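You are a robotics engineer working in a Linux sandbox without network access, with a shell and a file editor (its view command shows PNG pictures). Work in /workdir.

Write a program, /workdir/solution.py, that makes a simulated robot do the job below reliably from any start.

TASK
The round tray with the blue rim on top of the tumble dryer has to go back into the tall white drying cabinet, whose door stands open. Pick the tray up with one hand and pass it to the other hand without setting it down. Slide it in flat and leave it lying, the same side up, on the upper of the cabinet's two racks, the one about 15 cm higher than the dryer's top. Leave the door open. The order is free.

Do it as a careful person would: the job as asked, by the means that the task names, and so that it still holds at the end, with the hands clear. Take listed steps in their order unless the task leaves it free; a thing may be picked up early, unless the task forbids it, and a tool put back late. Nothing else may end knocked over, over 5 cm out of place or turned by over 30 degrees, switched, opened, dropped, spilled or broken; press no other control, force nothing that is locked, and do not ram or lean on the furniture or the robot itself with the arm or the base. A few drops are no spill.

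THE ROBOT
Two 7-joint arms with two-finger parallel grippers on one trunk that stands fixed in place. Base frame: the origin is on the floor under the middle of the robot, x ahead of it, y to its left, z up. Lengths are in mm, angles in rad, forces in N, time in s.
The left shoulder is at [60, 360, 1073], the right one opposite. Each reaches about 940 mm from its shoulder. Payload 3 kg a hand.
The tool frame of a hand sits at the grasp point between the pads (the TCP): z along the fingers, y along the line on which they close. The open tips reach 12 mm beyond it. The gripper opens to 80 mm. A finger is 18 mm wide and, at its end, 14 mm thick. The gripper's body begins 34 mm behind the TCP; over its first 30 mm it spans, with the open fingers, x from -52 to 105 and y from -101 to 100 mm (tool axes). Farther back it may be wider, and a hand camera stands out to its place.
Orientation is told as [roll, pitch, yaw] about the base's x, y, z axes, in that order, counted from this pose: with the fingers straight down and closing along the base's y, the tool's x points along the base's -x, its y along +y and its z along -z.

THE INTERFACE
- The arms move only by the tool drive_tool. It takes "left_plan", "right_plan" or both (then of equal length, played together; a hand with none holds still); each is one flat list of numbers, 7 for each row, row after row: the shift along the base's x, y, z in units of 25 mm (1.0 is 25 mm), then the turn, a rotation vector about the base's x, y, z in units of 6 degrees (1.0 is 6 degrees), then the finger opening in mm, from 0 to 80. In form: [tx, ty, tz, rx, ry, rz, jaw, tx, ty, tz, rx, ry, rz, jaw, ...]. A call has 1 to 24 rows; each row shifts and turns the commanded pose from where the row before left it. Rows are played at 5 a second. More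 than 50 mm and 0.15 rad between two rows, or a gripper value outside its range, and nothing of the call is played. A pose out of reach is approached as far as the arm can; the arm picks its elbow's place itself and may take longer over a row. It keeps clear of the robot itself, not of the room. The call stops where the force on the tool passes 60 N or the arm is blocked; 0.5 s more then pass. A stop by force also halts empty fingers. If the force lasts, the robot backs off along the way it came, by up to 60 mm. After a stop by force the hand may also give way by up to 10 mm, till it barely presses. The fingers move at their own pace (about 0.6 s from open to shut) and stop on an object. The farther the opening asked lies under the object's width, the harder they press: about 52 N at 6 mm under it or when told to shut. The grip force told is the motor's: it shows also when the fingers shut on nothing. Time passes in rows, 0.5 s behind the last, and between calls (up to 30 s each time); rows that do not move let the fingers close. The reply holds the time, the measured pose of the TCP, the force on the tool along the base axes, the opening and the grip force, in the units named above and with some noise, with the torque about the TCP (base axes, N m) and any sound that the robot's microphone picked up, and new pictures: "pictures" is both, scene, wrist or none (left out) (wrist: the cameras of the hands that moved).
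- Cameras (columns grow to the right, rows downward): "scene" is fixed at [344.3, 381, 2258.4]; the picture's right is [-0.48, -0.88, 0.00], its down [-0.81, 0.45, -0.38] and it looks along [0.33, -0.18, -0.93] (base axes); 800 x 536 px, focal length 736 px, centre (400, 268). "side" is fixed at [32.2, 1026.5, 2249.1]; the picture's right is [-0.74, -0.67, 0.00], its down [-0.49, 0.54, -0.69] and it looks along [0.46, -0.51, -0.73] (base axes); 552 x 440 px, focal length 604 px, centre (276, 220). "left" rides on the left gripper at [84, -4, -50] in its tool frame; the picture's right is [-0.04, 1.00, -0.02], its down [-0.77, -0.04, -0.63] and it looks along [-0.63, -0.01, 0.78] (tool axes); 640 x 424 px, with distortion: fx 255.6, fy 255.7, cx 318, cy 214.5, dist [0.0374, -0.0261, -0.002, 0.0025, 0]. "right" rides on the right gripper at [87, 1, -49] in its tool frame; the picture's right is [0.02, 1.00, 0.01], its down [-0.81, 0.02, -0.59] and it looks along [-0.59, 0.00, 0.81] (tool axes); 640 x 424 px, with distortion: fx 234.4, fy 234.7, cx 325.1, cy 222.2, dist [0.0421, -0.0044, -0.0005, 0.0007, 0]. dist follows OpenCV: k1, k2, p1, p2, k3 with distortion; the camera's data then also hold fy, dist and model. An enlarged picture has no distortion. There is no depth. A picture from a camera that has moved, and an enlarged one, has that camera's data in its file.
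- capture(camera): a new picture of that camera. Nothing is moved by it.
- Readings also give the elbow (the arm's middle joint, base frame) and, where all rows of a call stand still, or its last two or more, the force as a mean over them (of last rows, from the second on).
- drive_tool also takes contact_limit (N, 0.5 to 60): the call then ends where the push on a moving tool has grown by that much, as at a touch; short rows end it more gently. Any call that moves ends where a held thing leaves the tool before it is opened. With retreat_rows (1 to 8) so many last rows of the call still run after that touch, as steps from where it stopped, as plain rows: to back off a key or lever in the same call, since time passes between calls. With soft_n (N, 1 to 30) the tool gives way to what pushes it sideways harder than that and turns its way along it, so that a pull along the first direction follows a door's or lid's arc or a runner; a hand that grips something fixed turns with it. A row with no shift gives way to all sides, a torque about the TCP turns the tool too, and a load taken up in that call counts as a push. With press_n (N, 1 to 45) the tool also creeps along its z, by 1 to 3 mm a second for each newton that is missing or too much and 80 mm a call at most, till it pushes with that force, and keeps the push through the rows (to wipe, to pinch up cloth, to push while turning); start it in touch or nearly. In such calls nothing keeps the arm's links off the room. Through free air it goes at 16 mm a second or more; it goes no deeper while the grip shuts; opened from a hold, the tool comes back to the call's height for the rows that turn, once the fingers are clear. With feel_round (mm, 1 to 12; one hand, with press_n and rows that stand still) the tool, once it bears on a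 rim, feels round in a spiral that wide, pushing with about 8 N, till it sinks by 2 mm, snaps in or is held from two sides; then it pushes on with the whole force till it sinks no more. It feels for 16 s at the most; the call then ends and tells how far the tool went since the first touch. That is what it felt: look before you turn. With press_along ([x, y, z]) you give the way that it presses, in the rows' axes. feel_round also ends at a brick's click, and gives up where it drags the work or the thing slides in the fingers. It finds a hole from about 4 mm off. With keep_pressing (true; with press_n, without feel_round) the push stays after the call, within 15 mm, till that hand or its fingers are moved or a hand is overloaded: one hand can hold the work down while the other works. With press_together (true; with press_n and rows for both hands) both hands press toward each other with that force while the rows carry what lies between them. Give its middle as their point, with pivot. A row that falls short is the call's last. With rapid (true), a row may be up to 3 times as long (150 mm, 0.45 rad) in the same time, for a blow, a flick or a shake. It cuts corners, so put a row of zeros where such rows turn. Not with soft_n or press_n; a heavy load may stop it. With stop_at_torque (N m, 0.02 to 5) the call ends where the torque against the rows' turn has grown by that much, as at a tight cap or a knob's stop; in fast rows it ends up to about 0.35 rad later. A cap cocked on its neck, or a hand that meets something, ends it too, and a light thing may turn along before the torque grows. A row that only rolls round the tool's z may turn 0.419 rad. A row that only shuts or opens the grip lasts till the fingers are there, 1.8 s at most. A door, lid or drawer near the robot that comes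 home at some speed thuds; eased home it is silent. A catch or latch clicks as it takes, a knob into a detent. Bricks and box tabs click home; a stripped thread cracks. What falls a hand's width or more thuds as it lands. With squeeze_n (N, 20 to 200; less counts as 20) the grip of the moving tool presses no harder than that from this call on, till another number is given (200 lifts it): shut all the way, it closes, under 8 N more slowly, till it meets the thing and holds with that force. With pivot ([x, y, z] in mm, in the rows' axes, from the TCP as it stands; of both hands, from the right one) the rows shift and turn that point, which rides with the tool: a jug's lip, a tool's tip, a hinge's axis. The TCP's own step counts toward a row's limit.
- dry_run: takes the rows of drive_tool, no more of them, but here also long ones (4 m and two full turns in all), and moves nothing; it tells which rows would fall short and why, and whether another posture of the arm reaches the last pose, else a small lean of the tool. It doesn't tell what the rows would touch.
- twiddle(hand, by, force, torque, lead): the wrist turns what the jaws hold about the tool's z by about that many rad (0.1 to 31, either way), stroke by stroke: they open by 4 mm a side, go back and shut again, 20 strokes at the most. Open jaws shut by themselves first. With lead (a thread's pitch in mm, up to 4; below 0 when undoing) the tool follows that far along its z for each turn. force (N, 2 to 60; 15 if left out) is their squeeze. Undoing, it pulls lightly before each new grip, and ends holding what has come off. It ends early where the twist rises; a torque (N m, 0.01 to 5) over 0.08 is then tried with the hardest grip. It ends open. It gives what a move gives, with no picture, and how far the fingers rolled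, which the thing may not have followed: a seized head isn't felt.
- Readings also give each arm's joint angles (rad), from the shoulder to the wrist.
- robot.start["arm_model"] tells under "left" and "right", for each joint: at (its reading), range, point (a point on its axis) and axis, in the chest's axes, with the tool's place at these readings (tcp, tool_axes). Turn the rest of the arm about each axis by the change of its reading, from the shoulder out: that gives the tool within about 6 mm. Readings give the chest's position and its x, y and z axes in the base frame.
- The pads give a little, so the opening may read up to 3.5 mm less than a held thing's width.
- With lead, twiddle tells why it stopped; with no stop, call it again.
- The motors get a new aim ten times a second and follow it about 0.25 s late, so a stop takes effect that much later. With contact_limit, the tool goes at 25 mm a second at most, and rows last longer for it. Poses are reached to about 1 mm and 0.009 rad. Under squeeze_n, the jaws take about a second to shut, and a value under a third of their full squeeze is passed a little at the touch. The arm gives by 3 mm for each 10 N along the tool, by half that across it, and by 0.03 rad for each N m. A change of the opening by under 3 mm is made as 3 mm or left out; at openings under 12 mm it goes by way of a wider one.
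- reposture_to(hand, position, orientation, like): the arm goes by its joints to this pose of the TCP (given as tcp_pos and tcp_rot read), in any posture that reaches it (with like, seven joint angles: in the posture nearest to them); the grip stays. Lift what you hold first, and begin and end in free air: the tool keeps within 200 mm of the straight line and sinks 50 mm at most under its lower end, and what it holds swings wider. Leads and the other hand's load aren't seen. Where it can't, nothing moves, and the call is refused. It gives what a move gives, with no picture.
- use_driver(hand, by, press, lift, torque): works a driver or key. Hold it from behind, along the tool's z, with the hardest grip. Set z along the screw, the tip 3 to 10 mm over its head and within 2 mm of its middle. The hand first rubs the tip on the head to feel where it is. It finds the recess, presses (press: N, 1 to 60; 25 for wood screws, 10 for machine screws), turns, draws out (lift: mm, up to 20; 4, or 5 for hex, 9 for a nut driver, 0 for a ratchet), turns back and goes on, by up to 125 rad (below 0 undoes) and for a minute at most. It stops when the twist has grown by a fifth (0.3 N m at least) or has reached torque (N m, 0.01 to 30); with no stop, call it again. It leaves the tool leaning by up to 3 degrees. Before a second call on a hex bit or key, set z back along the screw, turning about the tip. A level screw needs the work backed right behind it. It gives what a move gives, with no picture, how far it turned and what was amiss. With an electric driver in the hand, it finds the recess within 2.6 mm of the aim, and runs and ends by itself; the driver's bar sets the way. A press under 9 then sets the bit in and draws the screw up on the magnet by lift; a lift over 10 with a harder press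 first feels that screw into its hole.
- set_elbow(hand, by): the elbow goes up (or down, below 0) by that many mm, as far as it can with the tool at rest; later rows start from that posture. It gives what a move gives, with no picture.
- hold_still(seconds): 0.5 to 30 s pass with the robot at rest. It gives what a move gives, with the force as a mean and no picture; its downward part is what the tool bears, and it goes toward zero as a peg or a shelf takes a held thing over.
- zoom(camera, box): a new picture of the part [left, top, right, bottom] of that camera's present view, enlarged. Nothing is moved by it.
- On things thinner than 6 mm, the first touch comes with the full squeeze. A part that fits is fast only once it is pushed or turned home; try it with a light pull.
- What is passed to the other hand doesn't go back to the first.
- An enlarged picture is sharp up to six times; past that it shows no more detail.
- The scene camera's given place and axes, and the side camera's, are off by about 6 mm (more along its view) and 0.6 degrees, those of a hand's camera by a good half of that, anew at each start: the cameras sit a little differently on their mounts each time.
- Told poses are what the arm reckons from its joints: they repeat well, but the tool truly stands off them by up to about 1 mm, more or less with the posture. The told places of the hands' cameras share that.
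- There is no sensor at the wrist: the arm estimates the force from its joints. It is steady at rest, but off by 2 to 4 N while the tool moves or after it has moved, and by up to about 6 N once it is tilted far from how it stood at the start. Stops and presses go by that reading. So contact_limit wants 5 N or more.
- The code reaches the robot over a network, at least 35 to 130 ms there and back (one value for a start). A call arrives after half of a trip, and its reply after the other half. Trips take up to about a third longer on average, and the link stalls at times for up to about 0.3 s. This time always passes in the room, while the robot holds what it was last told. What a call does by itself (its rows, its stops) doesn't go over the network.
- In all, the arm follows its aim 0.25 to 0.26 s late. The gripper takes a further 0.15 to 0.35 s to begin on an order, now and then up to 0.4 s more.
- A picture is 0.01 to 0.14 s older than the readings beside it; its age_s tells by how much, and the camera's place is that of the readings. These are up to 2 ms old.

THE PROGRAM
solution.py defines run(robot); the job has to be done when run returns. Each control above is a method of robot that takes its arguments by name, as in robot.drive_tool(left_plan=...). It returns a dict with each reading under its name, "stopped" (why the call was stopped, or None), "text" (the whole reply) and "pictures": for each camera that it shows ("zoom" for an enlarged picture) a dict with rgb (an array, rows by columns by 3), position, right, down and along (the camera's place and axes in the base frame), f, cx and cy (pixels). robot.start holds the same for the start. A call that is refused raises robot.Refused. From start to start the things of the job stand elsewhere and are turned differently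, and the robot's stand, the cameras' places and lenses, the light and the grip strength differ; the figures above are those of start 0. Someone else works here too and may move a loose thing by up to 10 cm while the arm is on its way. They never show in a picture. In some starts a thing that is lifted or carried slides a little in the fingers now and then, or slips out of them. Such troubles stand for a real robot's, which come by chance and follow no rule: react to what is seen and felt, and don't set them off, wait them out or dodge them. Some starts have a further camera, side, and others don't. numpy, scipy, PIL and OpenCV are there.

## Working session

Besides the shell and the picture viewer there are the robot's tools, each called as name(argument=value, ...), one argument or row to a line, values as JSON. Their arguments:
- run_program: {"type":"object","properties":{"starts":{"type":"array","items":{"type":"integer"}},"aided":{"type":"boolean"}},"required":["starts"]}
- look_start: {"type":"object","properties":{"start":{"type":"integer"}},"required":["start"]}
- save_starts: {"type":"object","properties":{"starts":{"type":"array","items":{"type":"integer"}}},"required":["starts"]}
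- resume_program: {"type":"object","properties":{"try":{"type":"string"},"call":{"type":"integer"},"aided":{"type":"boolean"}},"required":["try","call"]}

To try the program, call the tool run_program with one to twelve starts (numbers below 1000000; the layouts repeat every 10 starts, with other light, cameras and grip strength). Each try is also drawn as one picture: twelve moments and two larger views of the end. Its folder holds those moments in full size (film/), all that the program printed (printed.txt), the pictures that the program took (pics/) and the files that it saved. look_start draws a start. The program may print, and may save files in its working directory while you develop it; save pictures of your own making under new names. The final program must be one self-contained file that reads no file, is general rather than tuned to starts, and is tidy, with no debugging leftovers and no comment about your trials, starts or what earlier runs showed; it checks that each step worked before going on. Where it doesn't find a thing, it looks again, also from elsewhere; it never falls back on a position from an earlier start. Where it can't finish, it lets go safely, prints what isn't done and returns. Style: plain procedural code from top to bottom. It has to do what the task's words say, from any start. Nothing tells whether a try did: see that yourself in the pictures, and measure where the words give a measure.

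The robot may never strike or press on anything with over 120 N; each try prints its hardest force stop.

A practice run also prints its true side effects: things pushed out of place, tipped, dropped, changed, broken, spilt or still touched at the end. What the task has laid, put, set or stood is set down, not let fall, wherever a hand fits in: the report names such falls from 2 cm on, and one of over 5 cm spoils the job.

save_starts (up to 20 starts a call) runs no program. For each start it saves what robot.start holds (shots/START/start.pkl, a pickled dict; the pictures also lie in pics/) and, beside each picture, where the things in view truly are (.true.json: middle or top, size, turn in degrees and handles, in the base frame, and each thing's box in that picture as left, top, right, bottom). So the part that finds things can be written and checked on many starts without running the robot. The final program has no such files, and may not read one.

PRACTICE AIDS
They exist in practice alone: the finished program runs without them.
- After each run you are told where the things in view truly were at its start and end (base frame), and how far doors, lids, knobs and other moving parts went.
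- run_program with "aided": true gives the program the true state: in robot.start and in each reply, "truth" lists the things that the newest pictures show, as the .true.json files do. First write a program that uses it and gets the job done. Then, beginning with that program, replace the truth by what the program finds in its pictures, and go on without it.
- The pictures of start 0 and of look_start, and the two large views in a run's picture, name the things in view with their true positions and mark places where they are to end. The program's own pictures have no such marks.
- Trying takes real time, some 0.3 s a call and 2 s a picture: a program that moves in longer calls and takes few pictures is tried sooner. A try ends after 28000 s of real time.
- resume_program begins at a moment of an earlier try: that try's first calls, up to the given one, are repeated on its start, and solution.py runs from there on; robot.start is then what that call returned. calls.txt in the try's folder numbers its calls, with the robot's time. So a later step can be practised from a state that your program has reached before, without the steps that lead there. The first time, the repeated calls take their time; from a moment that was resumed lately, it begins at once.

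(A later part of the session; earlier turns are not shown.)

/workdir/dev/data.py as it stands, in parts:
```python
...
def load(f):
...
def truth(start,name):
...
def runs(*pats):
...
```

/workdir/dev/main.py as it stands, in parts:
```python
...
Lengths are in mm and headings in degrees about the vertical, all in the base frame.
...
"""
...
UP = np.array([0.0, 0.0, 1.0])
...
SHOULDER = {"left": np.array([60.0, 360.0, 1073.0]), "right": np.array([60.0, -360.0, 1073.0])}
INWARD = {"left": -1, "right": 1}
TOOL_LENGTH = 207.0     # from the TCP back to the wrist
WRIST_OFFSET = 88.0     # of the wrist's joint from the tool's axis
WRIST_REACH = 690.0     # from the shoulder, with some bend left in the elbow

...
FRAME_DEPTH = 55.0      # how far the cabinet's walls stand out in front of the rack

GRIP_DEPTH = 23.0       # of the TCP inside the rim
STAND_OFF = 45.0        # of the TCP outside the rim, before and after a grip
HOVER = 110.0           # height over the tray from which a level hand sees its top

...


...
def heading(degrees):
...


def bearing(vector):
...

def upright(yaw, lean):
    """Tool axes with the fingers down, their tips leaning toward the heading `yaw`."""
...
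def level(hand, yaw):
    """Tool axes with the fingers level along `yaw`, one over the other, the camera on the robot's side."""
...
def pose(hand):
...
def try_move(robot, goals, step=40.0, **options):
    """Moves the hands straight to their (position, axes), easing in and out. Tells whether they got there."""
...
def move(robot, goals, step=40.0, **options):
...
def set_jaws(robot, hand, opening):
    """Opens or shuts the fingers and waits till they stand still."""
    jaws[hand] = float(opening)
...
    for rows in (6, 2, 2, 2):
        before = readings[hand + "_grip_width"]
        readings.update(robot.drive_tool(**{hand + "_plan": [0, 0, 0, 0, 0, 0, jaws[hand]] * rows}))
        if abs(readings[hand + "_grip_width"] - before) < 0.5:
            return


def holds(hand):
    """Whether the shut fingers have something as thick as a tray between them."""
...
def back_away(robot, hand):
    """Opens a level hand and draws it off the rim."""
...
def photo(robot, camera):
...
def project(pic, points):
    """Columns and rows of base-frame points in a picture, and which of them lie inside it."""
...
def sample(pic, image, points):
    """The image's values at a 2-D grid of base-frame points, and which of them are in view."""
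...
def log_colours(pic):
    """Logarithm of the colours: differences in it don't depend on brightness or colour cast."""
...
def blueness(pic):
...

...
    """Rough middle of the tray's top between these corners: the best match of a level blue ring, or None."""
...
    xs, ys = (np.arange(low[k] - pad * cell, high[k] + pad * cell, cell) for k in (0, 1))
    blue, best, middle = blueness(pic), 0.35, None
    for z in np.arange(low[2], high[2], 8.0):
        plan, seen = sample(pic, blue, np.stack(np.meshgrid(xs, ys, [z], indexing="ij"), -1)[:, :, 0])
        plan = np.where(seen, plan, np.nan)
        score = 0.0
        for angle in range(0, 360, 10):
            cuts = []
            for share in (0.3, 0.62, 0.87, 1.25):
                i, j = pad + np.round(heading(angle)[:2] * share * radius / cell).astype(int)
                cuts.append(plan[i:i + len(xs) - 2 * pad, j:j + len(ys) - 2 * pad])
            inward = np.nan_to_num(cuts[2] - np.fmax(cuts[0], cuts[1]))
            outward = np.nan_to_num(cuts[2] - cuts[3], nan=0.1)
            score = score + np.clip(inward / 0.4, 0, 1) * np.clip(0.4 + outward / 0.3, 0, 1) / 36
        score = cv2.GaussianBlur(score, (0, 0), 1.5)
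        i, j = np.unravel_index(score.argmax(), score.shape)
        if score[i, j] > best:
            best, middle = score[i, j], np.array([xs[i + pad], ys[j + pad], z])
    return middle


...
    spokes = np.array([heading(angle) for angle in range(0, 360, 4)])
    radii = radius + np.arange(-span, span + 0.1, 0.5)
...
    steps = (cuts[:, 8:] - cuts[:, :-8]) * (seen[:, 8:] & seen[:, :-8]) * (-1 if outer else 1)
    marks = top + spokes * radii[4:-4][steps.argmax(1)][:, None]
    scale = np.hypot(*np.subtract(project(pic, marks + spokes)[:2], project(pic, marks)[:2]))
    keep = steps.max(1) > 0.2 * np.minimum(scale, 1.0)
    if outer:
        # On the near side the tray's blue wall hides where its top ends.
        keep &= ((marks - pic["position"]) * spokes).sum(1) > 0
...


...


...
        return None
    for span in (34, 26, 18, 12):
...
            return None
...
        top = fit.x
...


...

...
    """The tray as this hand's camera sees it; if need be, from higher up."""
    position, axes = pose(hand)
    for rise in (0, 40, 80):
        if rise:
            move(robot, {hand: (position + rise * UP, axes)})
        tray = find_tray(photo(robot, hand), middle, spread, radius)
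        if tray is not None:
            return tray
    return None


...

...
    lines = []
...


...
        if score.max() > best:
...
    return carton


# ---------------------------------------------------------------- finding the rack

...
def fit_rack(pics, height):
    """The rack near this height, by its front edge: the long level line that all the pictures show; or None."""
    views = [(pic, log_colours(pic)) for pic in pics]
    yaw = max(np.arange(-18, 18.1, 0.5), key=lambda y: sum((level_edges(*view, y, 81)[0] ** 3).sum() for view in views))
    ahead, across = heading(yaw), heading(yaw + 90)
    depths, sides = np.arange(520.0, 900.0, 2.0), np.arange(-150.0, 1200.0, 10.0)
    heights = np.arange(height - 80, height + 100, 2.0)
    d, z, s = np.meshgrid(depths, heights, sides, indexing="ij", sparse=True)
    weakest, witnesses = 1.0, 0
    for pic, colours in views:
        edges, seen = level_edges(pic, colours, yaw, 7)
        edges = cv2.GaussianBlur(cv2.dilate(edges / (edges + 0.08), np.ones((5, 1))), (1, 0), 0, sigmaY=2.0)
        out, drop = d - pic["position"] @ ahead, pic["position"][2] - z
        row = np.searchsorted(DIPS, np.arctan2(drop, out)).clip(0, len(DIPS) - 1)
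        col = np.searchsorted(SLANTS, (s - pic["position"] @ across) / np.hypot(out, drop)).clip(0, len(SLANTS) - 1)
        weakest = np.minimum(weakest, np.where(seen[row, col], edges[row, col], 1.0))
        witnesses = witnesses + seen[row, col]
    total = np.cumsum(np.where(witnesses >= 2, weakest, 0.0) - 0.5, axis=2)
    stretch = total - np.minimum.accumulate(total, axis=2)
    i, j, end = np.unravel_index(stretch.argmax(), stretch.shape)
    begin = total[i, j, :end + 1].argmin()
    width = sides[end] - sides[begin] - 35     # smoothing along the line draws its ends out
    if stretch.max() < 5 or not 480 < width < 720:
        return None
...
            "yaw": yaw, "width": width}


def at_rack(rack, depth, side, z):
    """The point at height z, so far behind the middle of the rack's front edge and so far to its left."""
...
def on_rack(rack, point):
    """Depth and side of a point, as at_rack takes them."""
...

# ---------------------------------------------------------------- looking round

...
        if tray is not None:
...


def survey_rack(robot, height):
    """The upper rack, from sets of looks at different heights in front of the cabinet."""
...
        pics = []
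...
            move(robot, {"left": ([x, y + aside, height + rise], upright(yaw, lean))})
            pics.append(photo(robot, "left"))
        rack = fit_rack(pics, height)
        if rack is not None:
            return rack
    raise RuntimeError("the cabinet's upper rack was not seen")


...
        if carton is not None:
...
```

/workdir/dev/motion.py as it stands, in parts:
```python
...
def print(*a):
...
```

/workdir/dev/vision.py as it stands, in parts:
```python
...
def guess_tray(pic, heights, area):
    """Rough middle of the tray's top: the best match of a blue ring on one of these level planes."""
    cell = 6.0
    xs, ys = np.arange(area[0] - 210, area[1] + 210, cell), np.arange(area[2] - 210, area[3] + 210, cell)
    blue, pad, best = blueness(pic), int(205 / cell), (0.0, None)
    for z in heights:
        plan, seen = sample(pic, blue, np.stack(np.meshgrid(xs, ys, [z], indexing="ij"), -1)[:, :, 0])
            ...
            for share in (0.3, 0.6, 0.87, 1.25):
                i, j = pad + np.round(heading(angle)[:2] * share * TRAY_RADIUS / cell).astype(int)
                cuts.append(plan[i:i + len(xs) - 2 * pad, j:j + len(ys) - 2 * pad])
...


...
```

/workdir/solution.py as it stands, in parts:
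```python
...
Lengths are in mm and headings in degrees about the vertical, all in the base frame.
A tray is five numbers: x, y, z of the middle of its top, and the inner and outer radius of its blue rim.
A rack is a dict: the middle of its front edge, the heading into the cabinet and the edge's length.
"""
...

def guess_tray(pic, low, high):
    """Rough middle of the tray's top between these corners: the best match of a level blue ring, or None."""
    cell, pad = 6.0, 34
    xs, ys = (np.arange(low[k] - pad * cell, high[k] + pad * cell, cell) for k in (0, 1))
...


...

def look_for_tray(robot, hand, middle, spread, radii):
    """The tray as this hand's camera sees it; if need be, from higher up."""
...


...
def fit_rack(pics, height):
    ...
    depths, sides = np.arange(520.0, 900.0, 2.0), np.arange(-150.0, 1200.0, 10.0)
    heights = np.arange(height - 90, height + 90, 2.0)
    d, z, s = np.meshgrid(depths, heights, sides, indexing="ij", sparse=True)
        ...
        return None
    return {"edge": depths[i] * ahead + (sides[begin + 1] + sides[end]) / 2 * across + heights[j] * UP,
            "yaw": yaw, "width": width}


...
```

View /workdir/dev/m1.png

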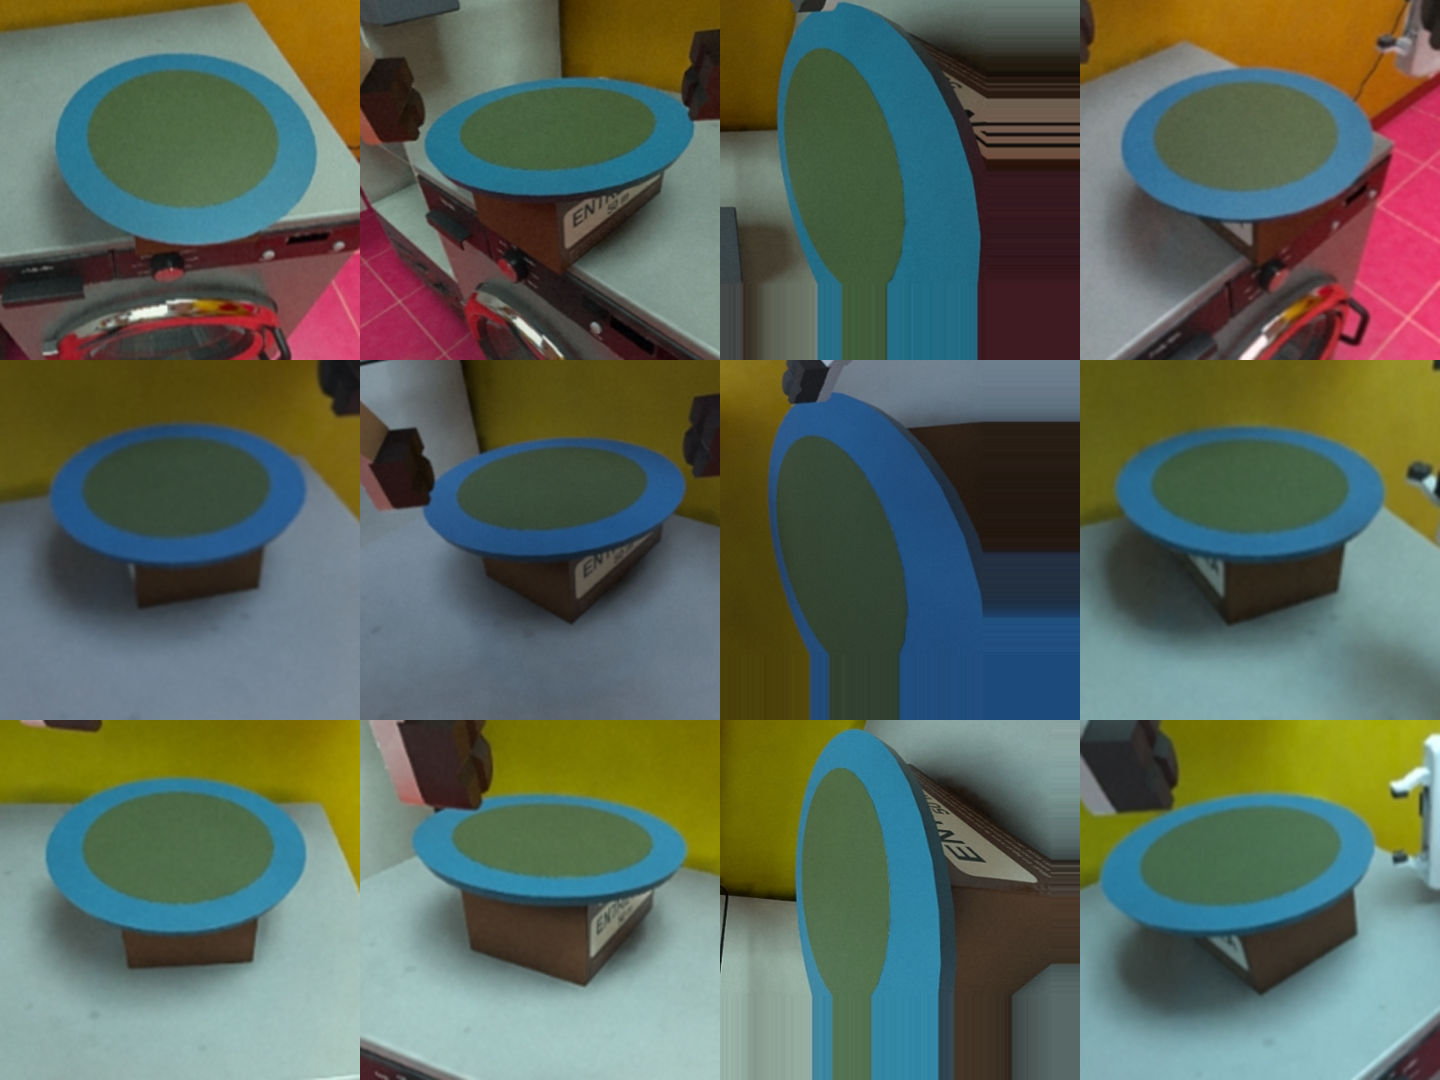

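```bash
cd /workdir && python3 - <<'E'
import re
s=open('dev/main.py').read()
def between(a,b,new):
    global s
    i=s.index(a); j=s.index(b,i) if b else len(s)
    s=s[:i]+new+s[j:]
s=s.replace("A tray is five numbers: x, y, z of the middle of its top, and the inner and outer radius of its blue rim.","A tray is four numbers: x, y, z of the middle of its top, and its radius.")
s=s.replace("A rack is a dict: the middle of its front edge, the heading into the cabinet and the edge's length.","A rack is a dict: the middle of its top's front edge, the heading into the cabinet and the edge's length.")
between("TRAY_RADIUS = 155.0","readings = {}",'''TRAY_RADIUS = 155.0     # a first guess; it is measured
TRAY_THICKNESS = 12.0
INLAY_SHARE = 0.735     # of the radius, where the blue rim begins
RACK_RISE = 150.0       # of the upper rack over the dryer's top
FRAME_DEPTH = 55.0      # how far the cabinet's walls stand out in front of the rack

GRIP_DEPTH = 23.0       # of the TCP inside the rim
STAND_OFF = 45.0        # of the TCP outside the rim, before and after a grip
HOVER = 110.0           # height over the tray from which a level hand sees its top

''')
between("def rim_marks(","def look_for_tray(",'''def rim_marks(pic, blue, top, radius, outer, span):
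    """Points on the blue rim's inner or outer border. Each row: x, y, z, the radius, pixels per mm across it."""
    spokes = np.array([heading(angle) for angle in range(0, 360, 4)])
    radii = radius + np.arange(-span, span + 0.1, 0.5)
    cuts, seen = sample(pic, blue, top + spokes[:, None] * radii[:, None])
    steps = (cuts[:, 8:] - cuts[:, :-8]) * (seen[:, 8:] & seen[:, :-8]) * (-1 if outer else 1)
    marks = top + spokes * radii[4:-4][steps.argmax(1)][:, None]
    scale = np.hypot(*np.subtract(project(pic, marks + spokes)[:2], project(pic, marks)[:2]))
    keep = steps.max(1) > 0.2 * np.minimum(scale, 1.0)
    if outer:
        # On the near side the tray's blue wall hides where its top ends.
        keep &= ((marks - pic["position"]) * spokes).sum(1) > 0
    return np.column_stack([marks, np.full(len(marks), radius), scale])[keep]


def rim_misses(top, eye, marks):
    """By how many pixels the marks miss the rim of a level tray with this top."""
    on_plane = eye + (marks[:, :3] - eye) * ((top[2] - eye[2]) / (marks[:, 2:3] - eye[2]))
    return (np.linalg.norm(on_plane - top, axis=1) - marks[:, 3]) * marks[:, 4]


def find_tray(pic, middle, spread, radius=TRAY_RADIUS):
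    """The level tray within `spread` of `middle` in one picture, its distance taken from its size; or None."""
    top, blue = guess_tray(pic, np.subtract(middle, spread), np.add(middle, spread), radius), blueness(pic)
    if top is None:
        return None
    for span in (34, 26, 18, 12):
        marks = np.vstack([rim_marks(pic, blue, top, INLAY_SHARE * radius, False, span),
                           rim_marks(pic, blue, top, radius, True, span)])
        if len(marks) < 15:
            return None
        fit = least_squares(rim_misses, top, args=(pic["position"], marks), loss="cauchy", f_scale=span / 12)
        top = fit.x
    return np.r_[top, radius] if (np.abs(fit.fun) < 2.5).sum() >= 75 else None


def size_tray(pics, sightings):
    """The tray whose size brings its sightings from several places together; None if no size does."""
    eyes = np.array([pic["position"] for pic in pics])
    rays = np.array(sightings)[:, :3] - eyes
    apart, spread = eyes - eyes.mean(0), rays - rays.mean(0)
    scale = -(apart * spread).sum() / (spread * spread).sum()
    if np.linalg.norm(apart + scale * spread, axis=1).max() > 18:
        return None
    return np.r_[(eyes + scale * rays).mean(0), scale * TRAY_RADIUS]


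''')
s=s.replace("def guess_tray(pic, low, high):","def guess_tray(pic, low, high, radius):").replace("cell, pad = 6.0, 34","cell, pad = radius / 26, 34").replace("share * TRAY_RADIUS / cell","share * radius / cell")
s=s.replace("def look_for_tray(robot, hand, middle, spread, radii):","def look_for_tray(robot, hand, middle, spread, radius):").replace("middle, spread, radii)","middle, spread, radius)")
between("def fit_carton(","# ---------------------------------------------------------------- finding the rack",'''def foot_lines(pic, tray, grid, yaw, run_length):
    """For the front and the right face: how well a dark face stands on the run that begins at each grid point."""
    plan, seen = sample(pic, log_colours(pic).min(axis=2), grid)
    sight = grid - pic["position"]
    at_tray = grid + sight * (tray[2] - grid[..., 2:]) / sight[..., 2:]
    seen &= np.linalg.norm(at_tray - tray[:3], axis=2) > tray[3] + 20
    lines = []
    for axis, window in enumerate([(run_length, 1), (1, run_length)]):
        steps = np.roll(plan, 2, axis) - np.roll(plan, -2, axis)
        facing = seen & (sight @ heading(yaw + 90 * axis) > 0)
        lines.append(cv2.blur(facing * steps / (np.abs(steps) + 0.5), window, anchor=(0, 0)))
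    return lines


def fit_carton(from_right, from_left, tray, rack):
    """The carton's near right corner and its heading, from where its dark faces meet the dryer's top; or None."""
    offsets, run_length = np.arange(-210.0, 120.0, 2.0), 65
    off_centre = np.hypot(offsets[:, None] + 0.65 * tray[3], offsets + 0.5 * tray[3]) / tray[3]
    below = np.r_[tray[:2], rack["edge"][2] - RACK_RISE]
    best, carton = 0.15, None
    for turn in range(-30, 31, 2):
        yaw = rack["yaw"] + turn
        grid = below + offsets[:, None, None] * heading(yaw) + offsets[:, None] * heading(yaw + 90)
        front, right = foot_lines(from_right, tray, grid, yaw, run_length)
        front = np.minimum(front, foot_lines(from_left, tray, grid, yaw, run_length)[0])
        # A front that is flush with the dryer's has no foot line; then the likeliest place decides.
        score = (front.clip(0) + right - 0.2 * off_centre - abs(turn) / 200)[:-run_length, :-run_length]
        if score.max() > best:
            best, carton = score.max(), (grid[np.unravel_index(score.argmax(), score.shape)], yaw)
    return carton


''')
s=s.replace('''    return {"edge": depths[i] * ahead + (sides[begin + 1] + sides[end]) / 2 * across + heights[j] * UP,
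            "yaw": yaw, "width": width}''','''    top = heights[j] + 9                       # the line that shows is the edge's rounded front, under the top
    return {"edge": depths[i] * ahead + (sides[begin + 1] + sides[end]) / 2 * across + top * UP,
            "yaw": yaw, "width": width}''').replace("np.arange(height - 90, height + 90, 2.0)","np.arange(height - 80, height + 100, 2.0)")
between("# ---------------------------------------------------------------- looking round",None,'''# ---------------------------------------------------------------- looking round

def overview(robot):
    """A picture from the right hand that shows the tray on the dryer, and the tray in it."""
    for position, yaw in (([450, -260, 1300], -5), ([420, -450, 1350], 15), ([400, -220, 1200], -20)):
        move(robot, {"right": (position, upright(yaw, 12))})
        pic = photo(robot, "right")
        tray = find_tray(pic, [780, -320, 960], [330, 380, 130])
        if tray is not None:
            return pic, tray
    raise RuntimeError("no tray was seen lying flat on the dryer")


def survey_rack(robot, height):
    """The upper rack, from sets of looks at different heights in front of the cabinet."""
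    for x, y in ((400, 420), (370, 340), (420, 460)):
        pics = []
        for aside, rise, yaw, lean in ((0, 360, 12, 8), (-120, 280, 22, 14), (30, 200, 8, 20), (0, 130, 12, 26)):
            move(robot, {"left": ([x, y + aside, height + rise], upright(yaw, lean))})
            pics.append(photo(robot, "left"))
        rack = fit_rack(pics, height)
        if rack is not None:
            return rack
    raise RuntimeError("the cabinet's upper rack was not seen")


def survey_tray(robot, rack):
    """The tray, the carton under it, and the tray as the left hand sees it from the post where it then stays."""
    for yaw in (45, 38, 52, 45):
        above, rough = overview(robot)
        move(robot, {"right": (rough[:3] - 300 * heading(yaw) + 140 * UP, upright(yaw, 20))})
        post = np.array([min(lane(rack, rough, -450)[0], 420), max(rough[1] + 230, -110), rough[2] + 260])
        move(robot, {"left": (post, upright(bearing(rough[:3] - post), 16))})
        pics = [above, photo(robot, "right"), photo(robot, "left")]
        sightings = [rough] + [find_tray(pic, rough[:3], [130, 130, 60]) for pic in pics[1:]]
        tray = size_tray(pics, sightings) if all(seen is not None for seen in sightings) else None
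        carton = None if tray is None else fit_carton(pics[1], pics[2], tray, rack)
        if carton is not None:
            return tray, carton, sightings[2]
        make_room(robot)
    raise RuntimeError("the tray and the carton under it could not be measured")


def make_room(robot):
    move(robot, {"left": ([400, 300, 1290], upright(0, 0))})


# ---------------------------------------------------------------- holding and carrying

def at_rim(hand, tray, yaw, outside, z):
    """The level pose at height z that points at the tray's middle, its TCP so far outside the rim."""
    return np.r_[tray[:2], z] - (tray[3] + outside) * heading(yaw), level(hand, yaw)


def holding(hand, tray, middle, yaw):
    """The pose of a hand that holds the tray with its middle there."""
    return at_rim(hand, np.r_[middle, tray[3]], yaw, -GRIP_DEPTH, middle[2])


def raised(goal, rise):
    return goal[0] + rise * UP, goal[1]


def lane(rack, tray, side):
    """A place for the tray's middle in the free lane before the cabinet, a little higher than the rack."""
    point = at_rack(rack, -FRAME_DEPTH - tray[3] - 40, side, rack["edge"][2] + 40)
    return point - max(0.0, point[0] - 440) * heading(rack["yaw"])


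def carry_heading(hand, middle):
    """The heading of a hand that holds the tray there with its wrist well off the shoulder and bent inward."""
    offset = (middle - SHOULDER[hand])[:2]
    distance, lever = np.linalg.norm(offset), TOOL_LENGTH + TRAY_RADIUS - GRIP_DEPTH
    bend = np.degrees(np.arccos(np.clip((distance ** 2 + lever ** 2 - 310 ** 2) / (2 * distance * lever), -1, 1)))
    return bearing(offset) + INWARD[hand] * max(bend, 22.0)


def carry(robot, hand, poses, step=25.0, **options):
    """Takes the held tray through these poses. Tells whether it is still in the hand."""
    for goal in poses:
        trail[hand].append(pose(hand))
        if not try_move(robot, {hand: goal}, step, **options):
            readings.update(robot.hold_still(seconds=1.0))
            if holds(hand):
                raise RuntimeError(f"the {hand} hand was stopped while it carried the tray")
        if not holds(hand):
            return False
    return True


def lower_to_rest(robot, hand, lowest):
    """Lowers the held tray till two touches in a row stop it at one height. Tells whether it may be let go."""
    position, axes = pose(hand)
    touched = np.inf
    for _ in range(6):
        if try_move(robot, {hand: (np.r_[position[:2], lowest], axes)}, step=2.5, contact_limit=6):
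            return False
        if touched - pose(hand)[0][2] < 2 or not holds(hand):
            return True
        touched = pose(hand)[0][2]
        try_move(robot, {hand: (np.r_[position[:2], touched + 4], axes)}, step=2.5)
    return False


# ---------------------------------------------------------------- picking up

def grip_heading(tray, carton):
    """The heading for the right hand that is within easy reach and leaves the lower finger clear of the carton."""
    corner, carton_yaw = carton
    choices = []
    for yaw in range(-20, 111, 2):
        along = heading(yaw)
        wrist = tray[:3] - (tray[3] + STAND_OFF + TOOL_LENGTH) * along - SHOULDER["right"]
        reach = np.hypot(wrist @ along, np.linalg.norm(np.cross(wrist, along)) - WRIST_OFFSET)
        gripping = wrist + (STAND_OFF + GRIP_DEPTH) * along
        tip = tray[:3] - (tray[3] - GRIP_DEPTH - 12) * along
        clearance = min(max((corner - tip - edge * heading(yaw + 90)) @ heading(carton_yaw + face) for face in (0, 90))
                        for edge in (-9, 0, 9))
        if reach < WRIST_REACH and np.linalg.norm(wrist[:2]) > 280 and yaw - bearing(gripping) > 22 and clearance > -5:
            choices.append((min(clearance, 30) - abs(yaw - 75) / 10, yaw))
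    if not choices:
        raise RuntimeError("no free stretch of the tray's rim is within reach")
    return max(choices)[1]


def stayed(robot, watched):
    """Whether the resting left hand still sees the tray where it saw it before."""
    now = find_tray(photo(robot, "left"), watched[:3], [40, 40, 30])
    return now is not None and np.linalg.norm(now - watched) < 8


def pick_up(robot, tray, carton, watched):
    """Pinches the rim with the right hand and lifts, while the left one watches. Tells whether the tray is held."""
    yaw = grip_heading(tray, carton)
    hover = at_rim("right", tray, yaw, STAND_OFF, tray[2] + HOVER)
    move(robot, {"right": hover})
    near = look_for_tray(robot, "right", tray[:3], [130, 130, 30], tray[3])
    if near is None or np.linalg.norm(near - tray) > 25:
        return False

    # A grip that is a little too high only lifts the rim; one that is too low presses on the carton.
    z = (tray[2] + near[2]) / 2 - TRAY_THICKNESS / 2 + 2
    outside, inside = (at_rim("right", near, yaw, gap, z) for gap in (STAND_OFF, -GRIP_DEPTH))
    way_back = [hover]
    for goal in (raised(outside, 70), outside, inside):
        if not (try_move(robot, {"right": goal}, step=10, contact_limit=10) and stayed(robot, watched)):
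            break
        way_back.append(goal)
    else:
        set_jaws(robot, "right", 0)
        if holds("right") and carry(robot, "right", [raised(inside, 35)], step=10):
            return True
        return False
    for goal in reversed(way_back):
        move(robot, {"right": goal}, step=20)
    return False


# ---------------------------------------------------------------- passing

def pass_over(robot, rack, tray):
    """Brings the tray before the chest and takes its far side with the left hand. Tells whether that holds it."""
    meeting = lane(rack, tray, on_rack(rack, np.array([400.0, -30.0, 0.0]))[1])
    expected = np.r_[meeting + TRAY_THICKNESS / 2 * UP, tray[3]]
    move(robot, {"left": at_rim("left", expected, -90, STAND_OFF + 25, expected[2] + HOVER)})
    drawn_out = lane(rack, tray, on_rack(rack, tray)[1])
    yaw = max(bearing(pose("right")[1][:, 2]), carry_heading("right", drawn_out))
    if not carry(robot, "right", [holding("right", tray, drawn_out, yaw), holding("right", tray, meeting, 90)]):
        return False

    for _ in range(3):
        seen = look_for_tray(robot, "left", expected[:3], [90, 90, 30], tray[3])
        if not holds("right"):
            return False
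        if seen is None:
            raise RuntimeError("the left hand does not see the tray in the right one")
        # The right hand's pads tell the tray's height better than the picture does.
        outside, inside = (at_rim("left", seen, -90, gap, pose("right")[0][2]) for gap in (STAND_OFF, -GRIP_DEPTH))
        move(robot, {"left": outside}, step=25)
        if try_move(robot, {"left": inside}, step=10, contact_limit=10):
            set_jaws(robot, "left", 0)
            if holds("left"):
                return True
            set_jaws(robot, "left", 80)
        move(robot, {"left": outside}, step=20)
        move(robot, {"left": raised(outside, HOVER)})
    raise RuntimeError("the left hand got no hold of the tray")


# ---------------------------------------------------------------- laying it on the rack

def way_in(rack, tray):
    """Poses of the left hand that take the tray round the cabinet's right wall and in over the rack."""
    wall, z = -rack["width"] / 2, lane(rack, tray, 0)[2]
    swing = tray[3] + 65
    middles = [lane(rack, tray, wall + 60),
               at_rack(rack, -FRAME_DEPTH - 0.6 * swing, wall + 0.85 * swing, z),
               at_rack(rack, -FRAME_DEPTH, wall + 1.15 * swing, z)]
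    poses = [holding("left", tray, middle, min(carry_heading("left", middle), rack["yaw"] - 20)) for middle in middles]
    # The lower finger and the gripper's body have to stay in front of the rack.
    yaw = min(carry_heading("left", at_rack(rack, 80, 0, z)), rack["yaw"] - 20)
    side = (tray[3] - GRIP_DEPTH) * np.sin(np.radians(rack["yaw"] - yaw))
    return poses + [(at_rack(rack, -34, side, z), level("left", yaw))]


def lay_down(robot, rack, tray):
    """Sets the tray on the rack with its gripped side still over the edge. Gives the height of the rack's top."""
    poses, top = way_in(rack, tray), rack["edge"][2]
    if carry(robot, "left", poses[:2]) and carry(robot, "left", poses[2:], contact_limit=15):
        if not lower_to_rest(robot, "left", top - 20):
            raise RuntimeError("no rack was felt under the tray")
        if holds("left"):
            top = pose("left")[0][2] - readings["left_grip_width"] / 2
    back_away(robot, "left")
    return top


def slide_in(robot, rack, tray, top):
    """Pushes the tray to the rack's middle with two fingertips, and looks whether it lies there."""
    goal = at_rack(rack, 1.44 * tray[3], 0, top)
    lookout = (at_rack(rack, -150, 0, top + 200), upright(rack["yaw"], 15))
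    move(robot, {"left": raised(pose("left"), 90)})
    set_jaws(robot, "left", 60)
    for tip_height in (17, 19, 15, None):
        move(robot, {"left": lookout})
        seen = look_for_tray(robot, "left", at_rack(rack, 150, 0, top + TRAY_THICKNESS), [180, 180, 30], tray[3])
        if seen is None or abs(seen[2] - top - TRAY_THICKNESS) > 25:
            raise RuntimeError("the tray is not seen lying on the upper rack")
        way = (goal - seen[:3]) * [1, 1, 0]
        if np.linalg.norm(way) < 30:
            return
        if tip_height is None:
            raise RuntimeError("the tray lies on the upper rack, but not all the way in")
        yaw = rack["yaw"] + np.clip(bearing(way) - rack["yaw"], -25, 25)
        along, axes = heading(yaw), upright(yaw, 10)
        touch = np.r_[seen[:2], top + tip_height] - (tray[3] + 8) * along
        move(robot, {"left": (touch - 35 * along + 40 * UP, axes)})
        move(robot, {"left": (touch - 35 * along, axes)}, step=10)
        try_move(robot, {"left": (touch + (way @ along) * along, axes)}, step=10, contact_limit=15)
        move(robot, {"left": (pose("left")[0] - 30 * along + 30 * UP, axes)}, step=15)


# ---------------------------------------------------------------- the job

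def do_job(robot):
    move(robot, {hand: ([400, pose(hand)[0][1], 1290], upright(0, 0)) for hand in jaws})
    rack = survey_rack(robot, overview(robot)[1][2])
    for _ in range(5):
        tray, carton, watched = survey_tray(robot, rack)
        if pick_up(robot, tray, carton, watched) and pass_over(robot, rack, tray):
            break
        if jaws["right"] == 0:
            back_away(robot, "right")
            move(robot, {"right": raised(pose("right"), HOVER)})
        make_room(robot)
    else:
        raise RuntimeError("the right hand got no lasting hold of the tray")
    back_away(robot, "right")
    top = lay_down(robot, rack, tray)
    slide_in(robot, rack, tray, top)


def let_go(robot):
    """After a failure: sets a held tray down where something bears it, and opens the hands; never over thin air."""
    if holds("right"):
        if jaws["left"] == 0:
            back_away(robot, "left")
        taken_from = trail["right"][0] if trail["right"] else pose("right")
        for goal in reversed(trail["right"][1:]):
            move(robot, {"right": goal}, step=20)
        if lower_to_rest(robot, "right", taken_from[0][2] - 20):
            back_away(robot, "right")
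    elif holds("left") and lower_to_rest(robot, "left", pose("left")[0][2] - 90):
        back_away(robot, "left")
    for hand in jaws:
        if holds(hand):
            print(f"The {hand} hand keeps the tray: nothing was felt under it to set it on.")
        else:
            set_jaws(robot, hand, 80)


def run(robot):
    readings.update(robot.start)
    try:
        do_job(robot)
        print("Done: the tray lies flat on the upper rack.")
    except (RuntimeError, robot.Refused) as trouble:
        print(f"Not done: the tray is not in its place, because {trouble}.")
        try:
            let_go(robot)
        except (RuntimeError, robot.Refused) as further:
            print(f"The hands stay as they are, because {further}.")
''')
s=s.replace('''jaws = {"left": 80.0, "right": 80.0}
''','''jaws = {"left": 80.0, "right": 80.0}    # the openings last asked for
trail = {"left": [], "right": []}       # the poses that a hand has carried the tray through since it shut
''').replace("readings = {}\n","readings = {}                           # the robot's latest readings\n")
s=s.replace('''    jaws[hand] = float(opening)
''','''    jaws[hand] = float(opening)
    trail[hand].clear()
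''')
open('dev/main.py','w').write(s)
E
cat > dev/t3.py <<'E'
import sys,time,pickle,os; sys.path.insert(0,'/workdir/dev')
from data import *; from main import *
np.set_printoptions(suppress=True,linewidth=200,precision=1)
for s,d in runs('002','003','004'):
    t=np.array(truth(s,'round tray')['centre'])+[0,0,6]
    b=truth(s,'fusing tape box') or (s%10==8 and dict(centre=[877,-191,919],yaw=-174))
    R=pics(d,'right'); L=pics(d,'left')
    if len(R)<3: continue
    if b: yaw=(b['yaw']+270)%180-90; k=np.array(b['centre'])-110*heading(yaw)-80*heading(yaw+90)-60*UP
    else: yaw=0; k=t
    n=5 if '004_' in d else 4
    A,B,Hh=[load(f) for f in R[1:4]]; W=load(L[n])
    cache=d+'/rack.pkl'
    if not os.path.exists(cache): pickle.dump(fit_rack([load(f) for f in L[1:n]],t[2]),open(cache,'wb'))
    rk=pickle.load(open(cache,'rb'))
    r=truth(s,'drying cabinet upper rack'); e=np.array(r['top'])-220*heading(r['yaw']+90)
    S=[find_tray(A,[780,-320,960],[330,380,130])]; S+=[find_tray(p,S[0][:3],[130,130,60]) for p in (B,W)]
    sh=size_tray([A,B,W],S)
    if sh is None: print(s,'nosize',S); continue
    c=fit_carton(B,W,sh,rk); near=find_tray(Hh,sh[:3],[130,130,30],sh[3])
    print(s,bool(b),f"rack {np.round(rk['edge']-e)} tray {np.round(sh-[*t,0])} near {np.round(near[:3]-t)}",c and f"box {np.round(c[0]-k)} {c[1]-yaw} grip {grip_heading(sh,c)}")
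E
python3 dev/t3.py | sed 's/\. / /g; s/\.\]/]/g'
```

```text
0 False rack [-5  0  1] tray [  1   4  -1 155] near [5 3 4] box [ -83  -82 -131] 4.0 grip 74
1 True rack [ -7 -15  -3] tray [ -8   0   3 153] near [-6 -6  4] box [ 1 -7 -3] 0.5 grip 76
2 False rack [-1  1  1] tray [ -6   0   4 151] near [-6 -8  2] box [ -66  -89 -131] 8.0 grip 32
3 True rack [  2 -16   1] tray [ -1  -1  -0 154] near [2 1 1] box [6 7 1] 4.5 grip 76
4 True rack [ -4 -13   3] tray [ -5  -0   4 154] near [-5 -5  2] box [4 6 3] 5.0 grip 70
5 True rack [ -4 -13  -1] tray [ -6   1   6 153] near [-3 -8  5] box [ 2  3 -1] 0.5 grip 82
6 True rack [-9 -6 -1] tray [ -2  -3  -4 154] near [-5  0  0] box [-3 -3 -1] 0.0 grip 76
8 True rack [-8 -9 -3] tray [ -2  -4   2 155] near [-3 -4  3] box [-3  3 -3] 0.0 grip 78
9 True rack [ -4 -11  -3] tray [ -5   3   1 153] near [-2 -3  5] box [-24  10  -3] 8.0 grip 76
10 False rack [-5 -5  1] tray [  3  -1  -0 156] near [3 1 0] box [ -83  -76 -131] 2.0 grip 72
11 True rack [-10 -11   1] tray [  0   0  -1 154] near [ 2 -4  0] box [ 0 -8  1] 0.0 grip 76
12 False rack [ 3 -5 -1] tray [  6  -4   2 158] near [ 7  0 -6] box [ -64  -91 -133] 5.5 grip 28
22 False rack [-9 -5  1] tray [ -0   1   2 154] near [-2 -2  3] box [ -81  -86 -131] -0.5 grip 18
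27 True rack [ -1 -13   7] tray [  0  -2   1 153] near [ 2 -1 -1] box [ 0 -6  7] 0.5 grip 88
28 True rack [-9 -4  5] tray [ -4  -3   6 154] near [-5 -7  2] box [-4 -2  5] -2.0 grip 82
29 True rack [-0 -6 -1] tray [  0  -2   1 154] near [-0 -2 -0] box [-34   2  -1] -2.0 grip 86
```

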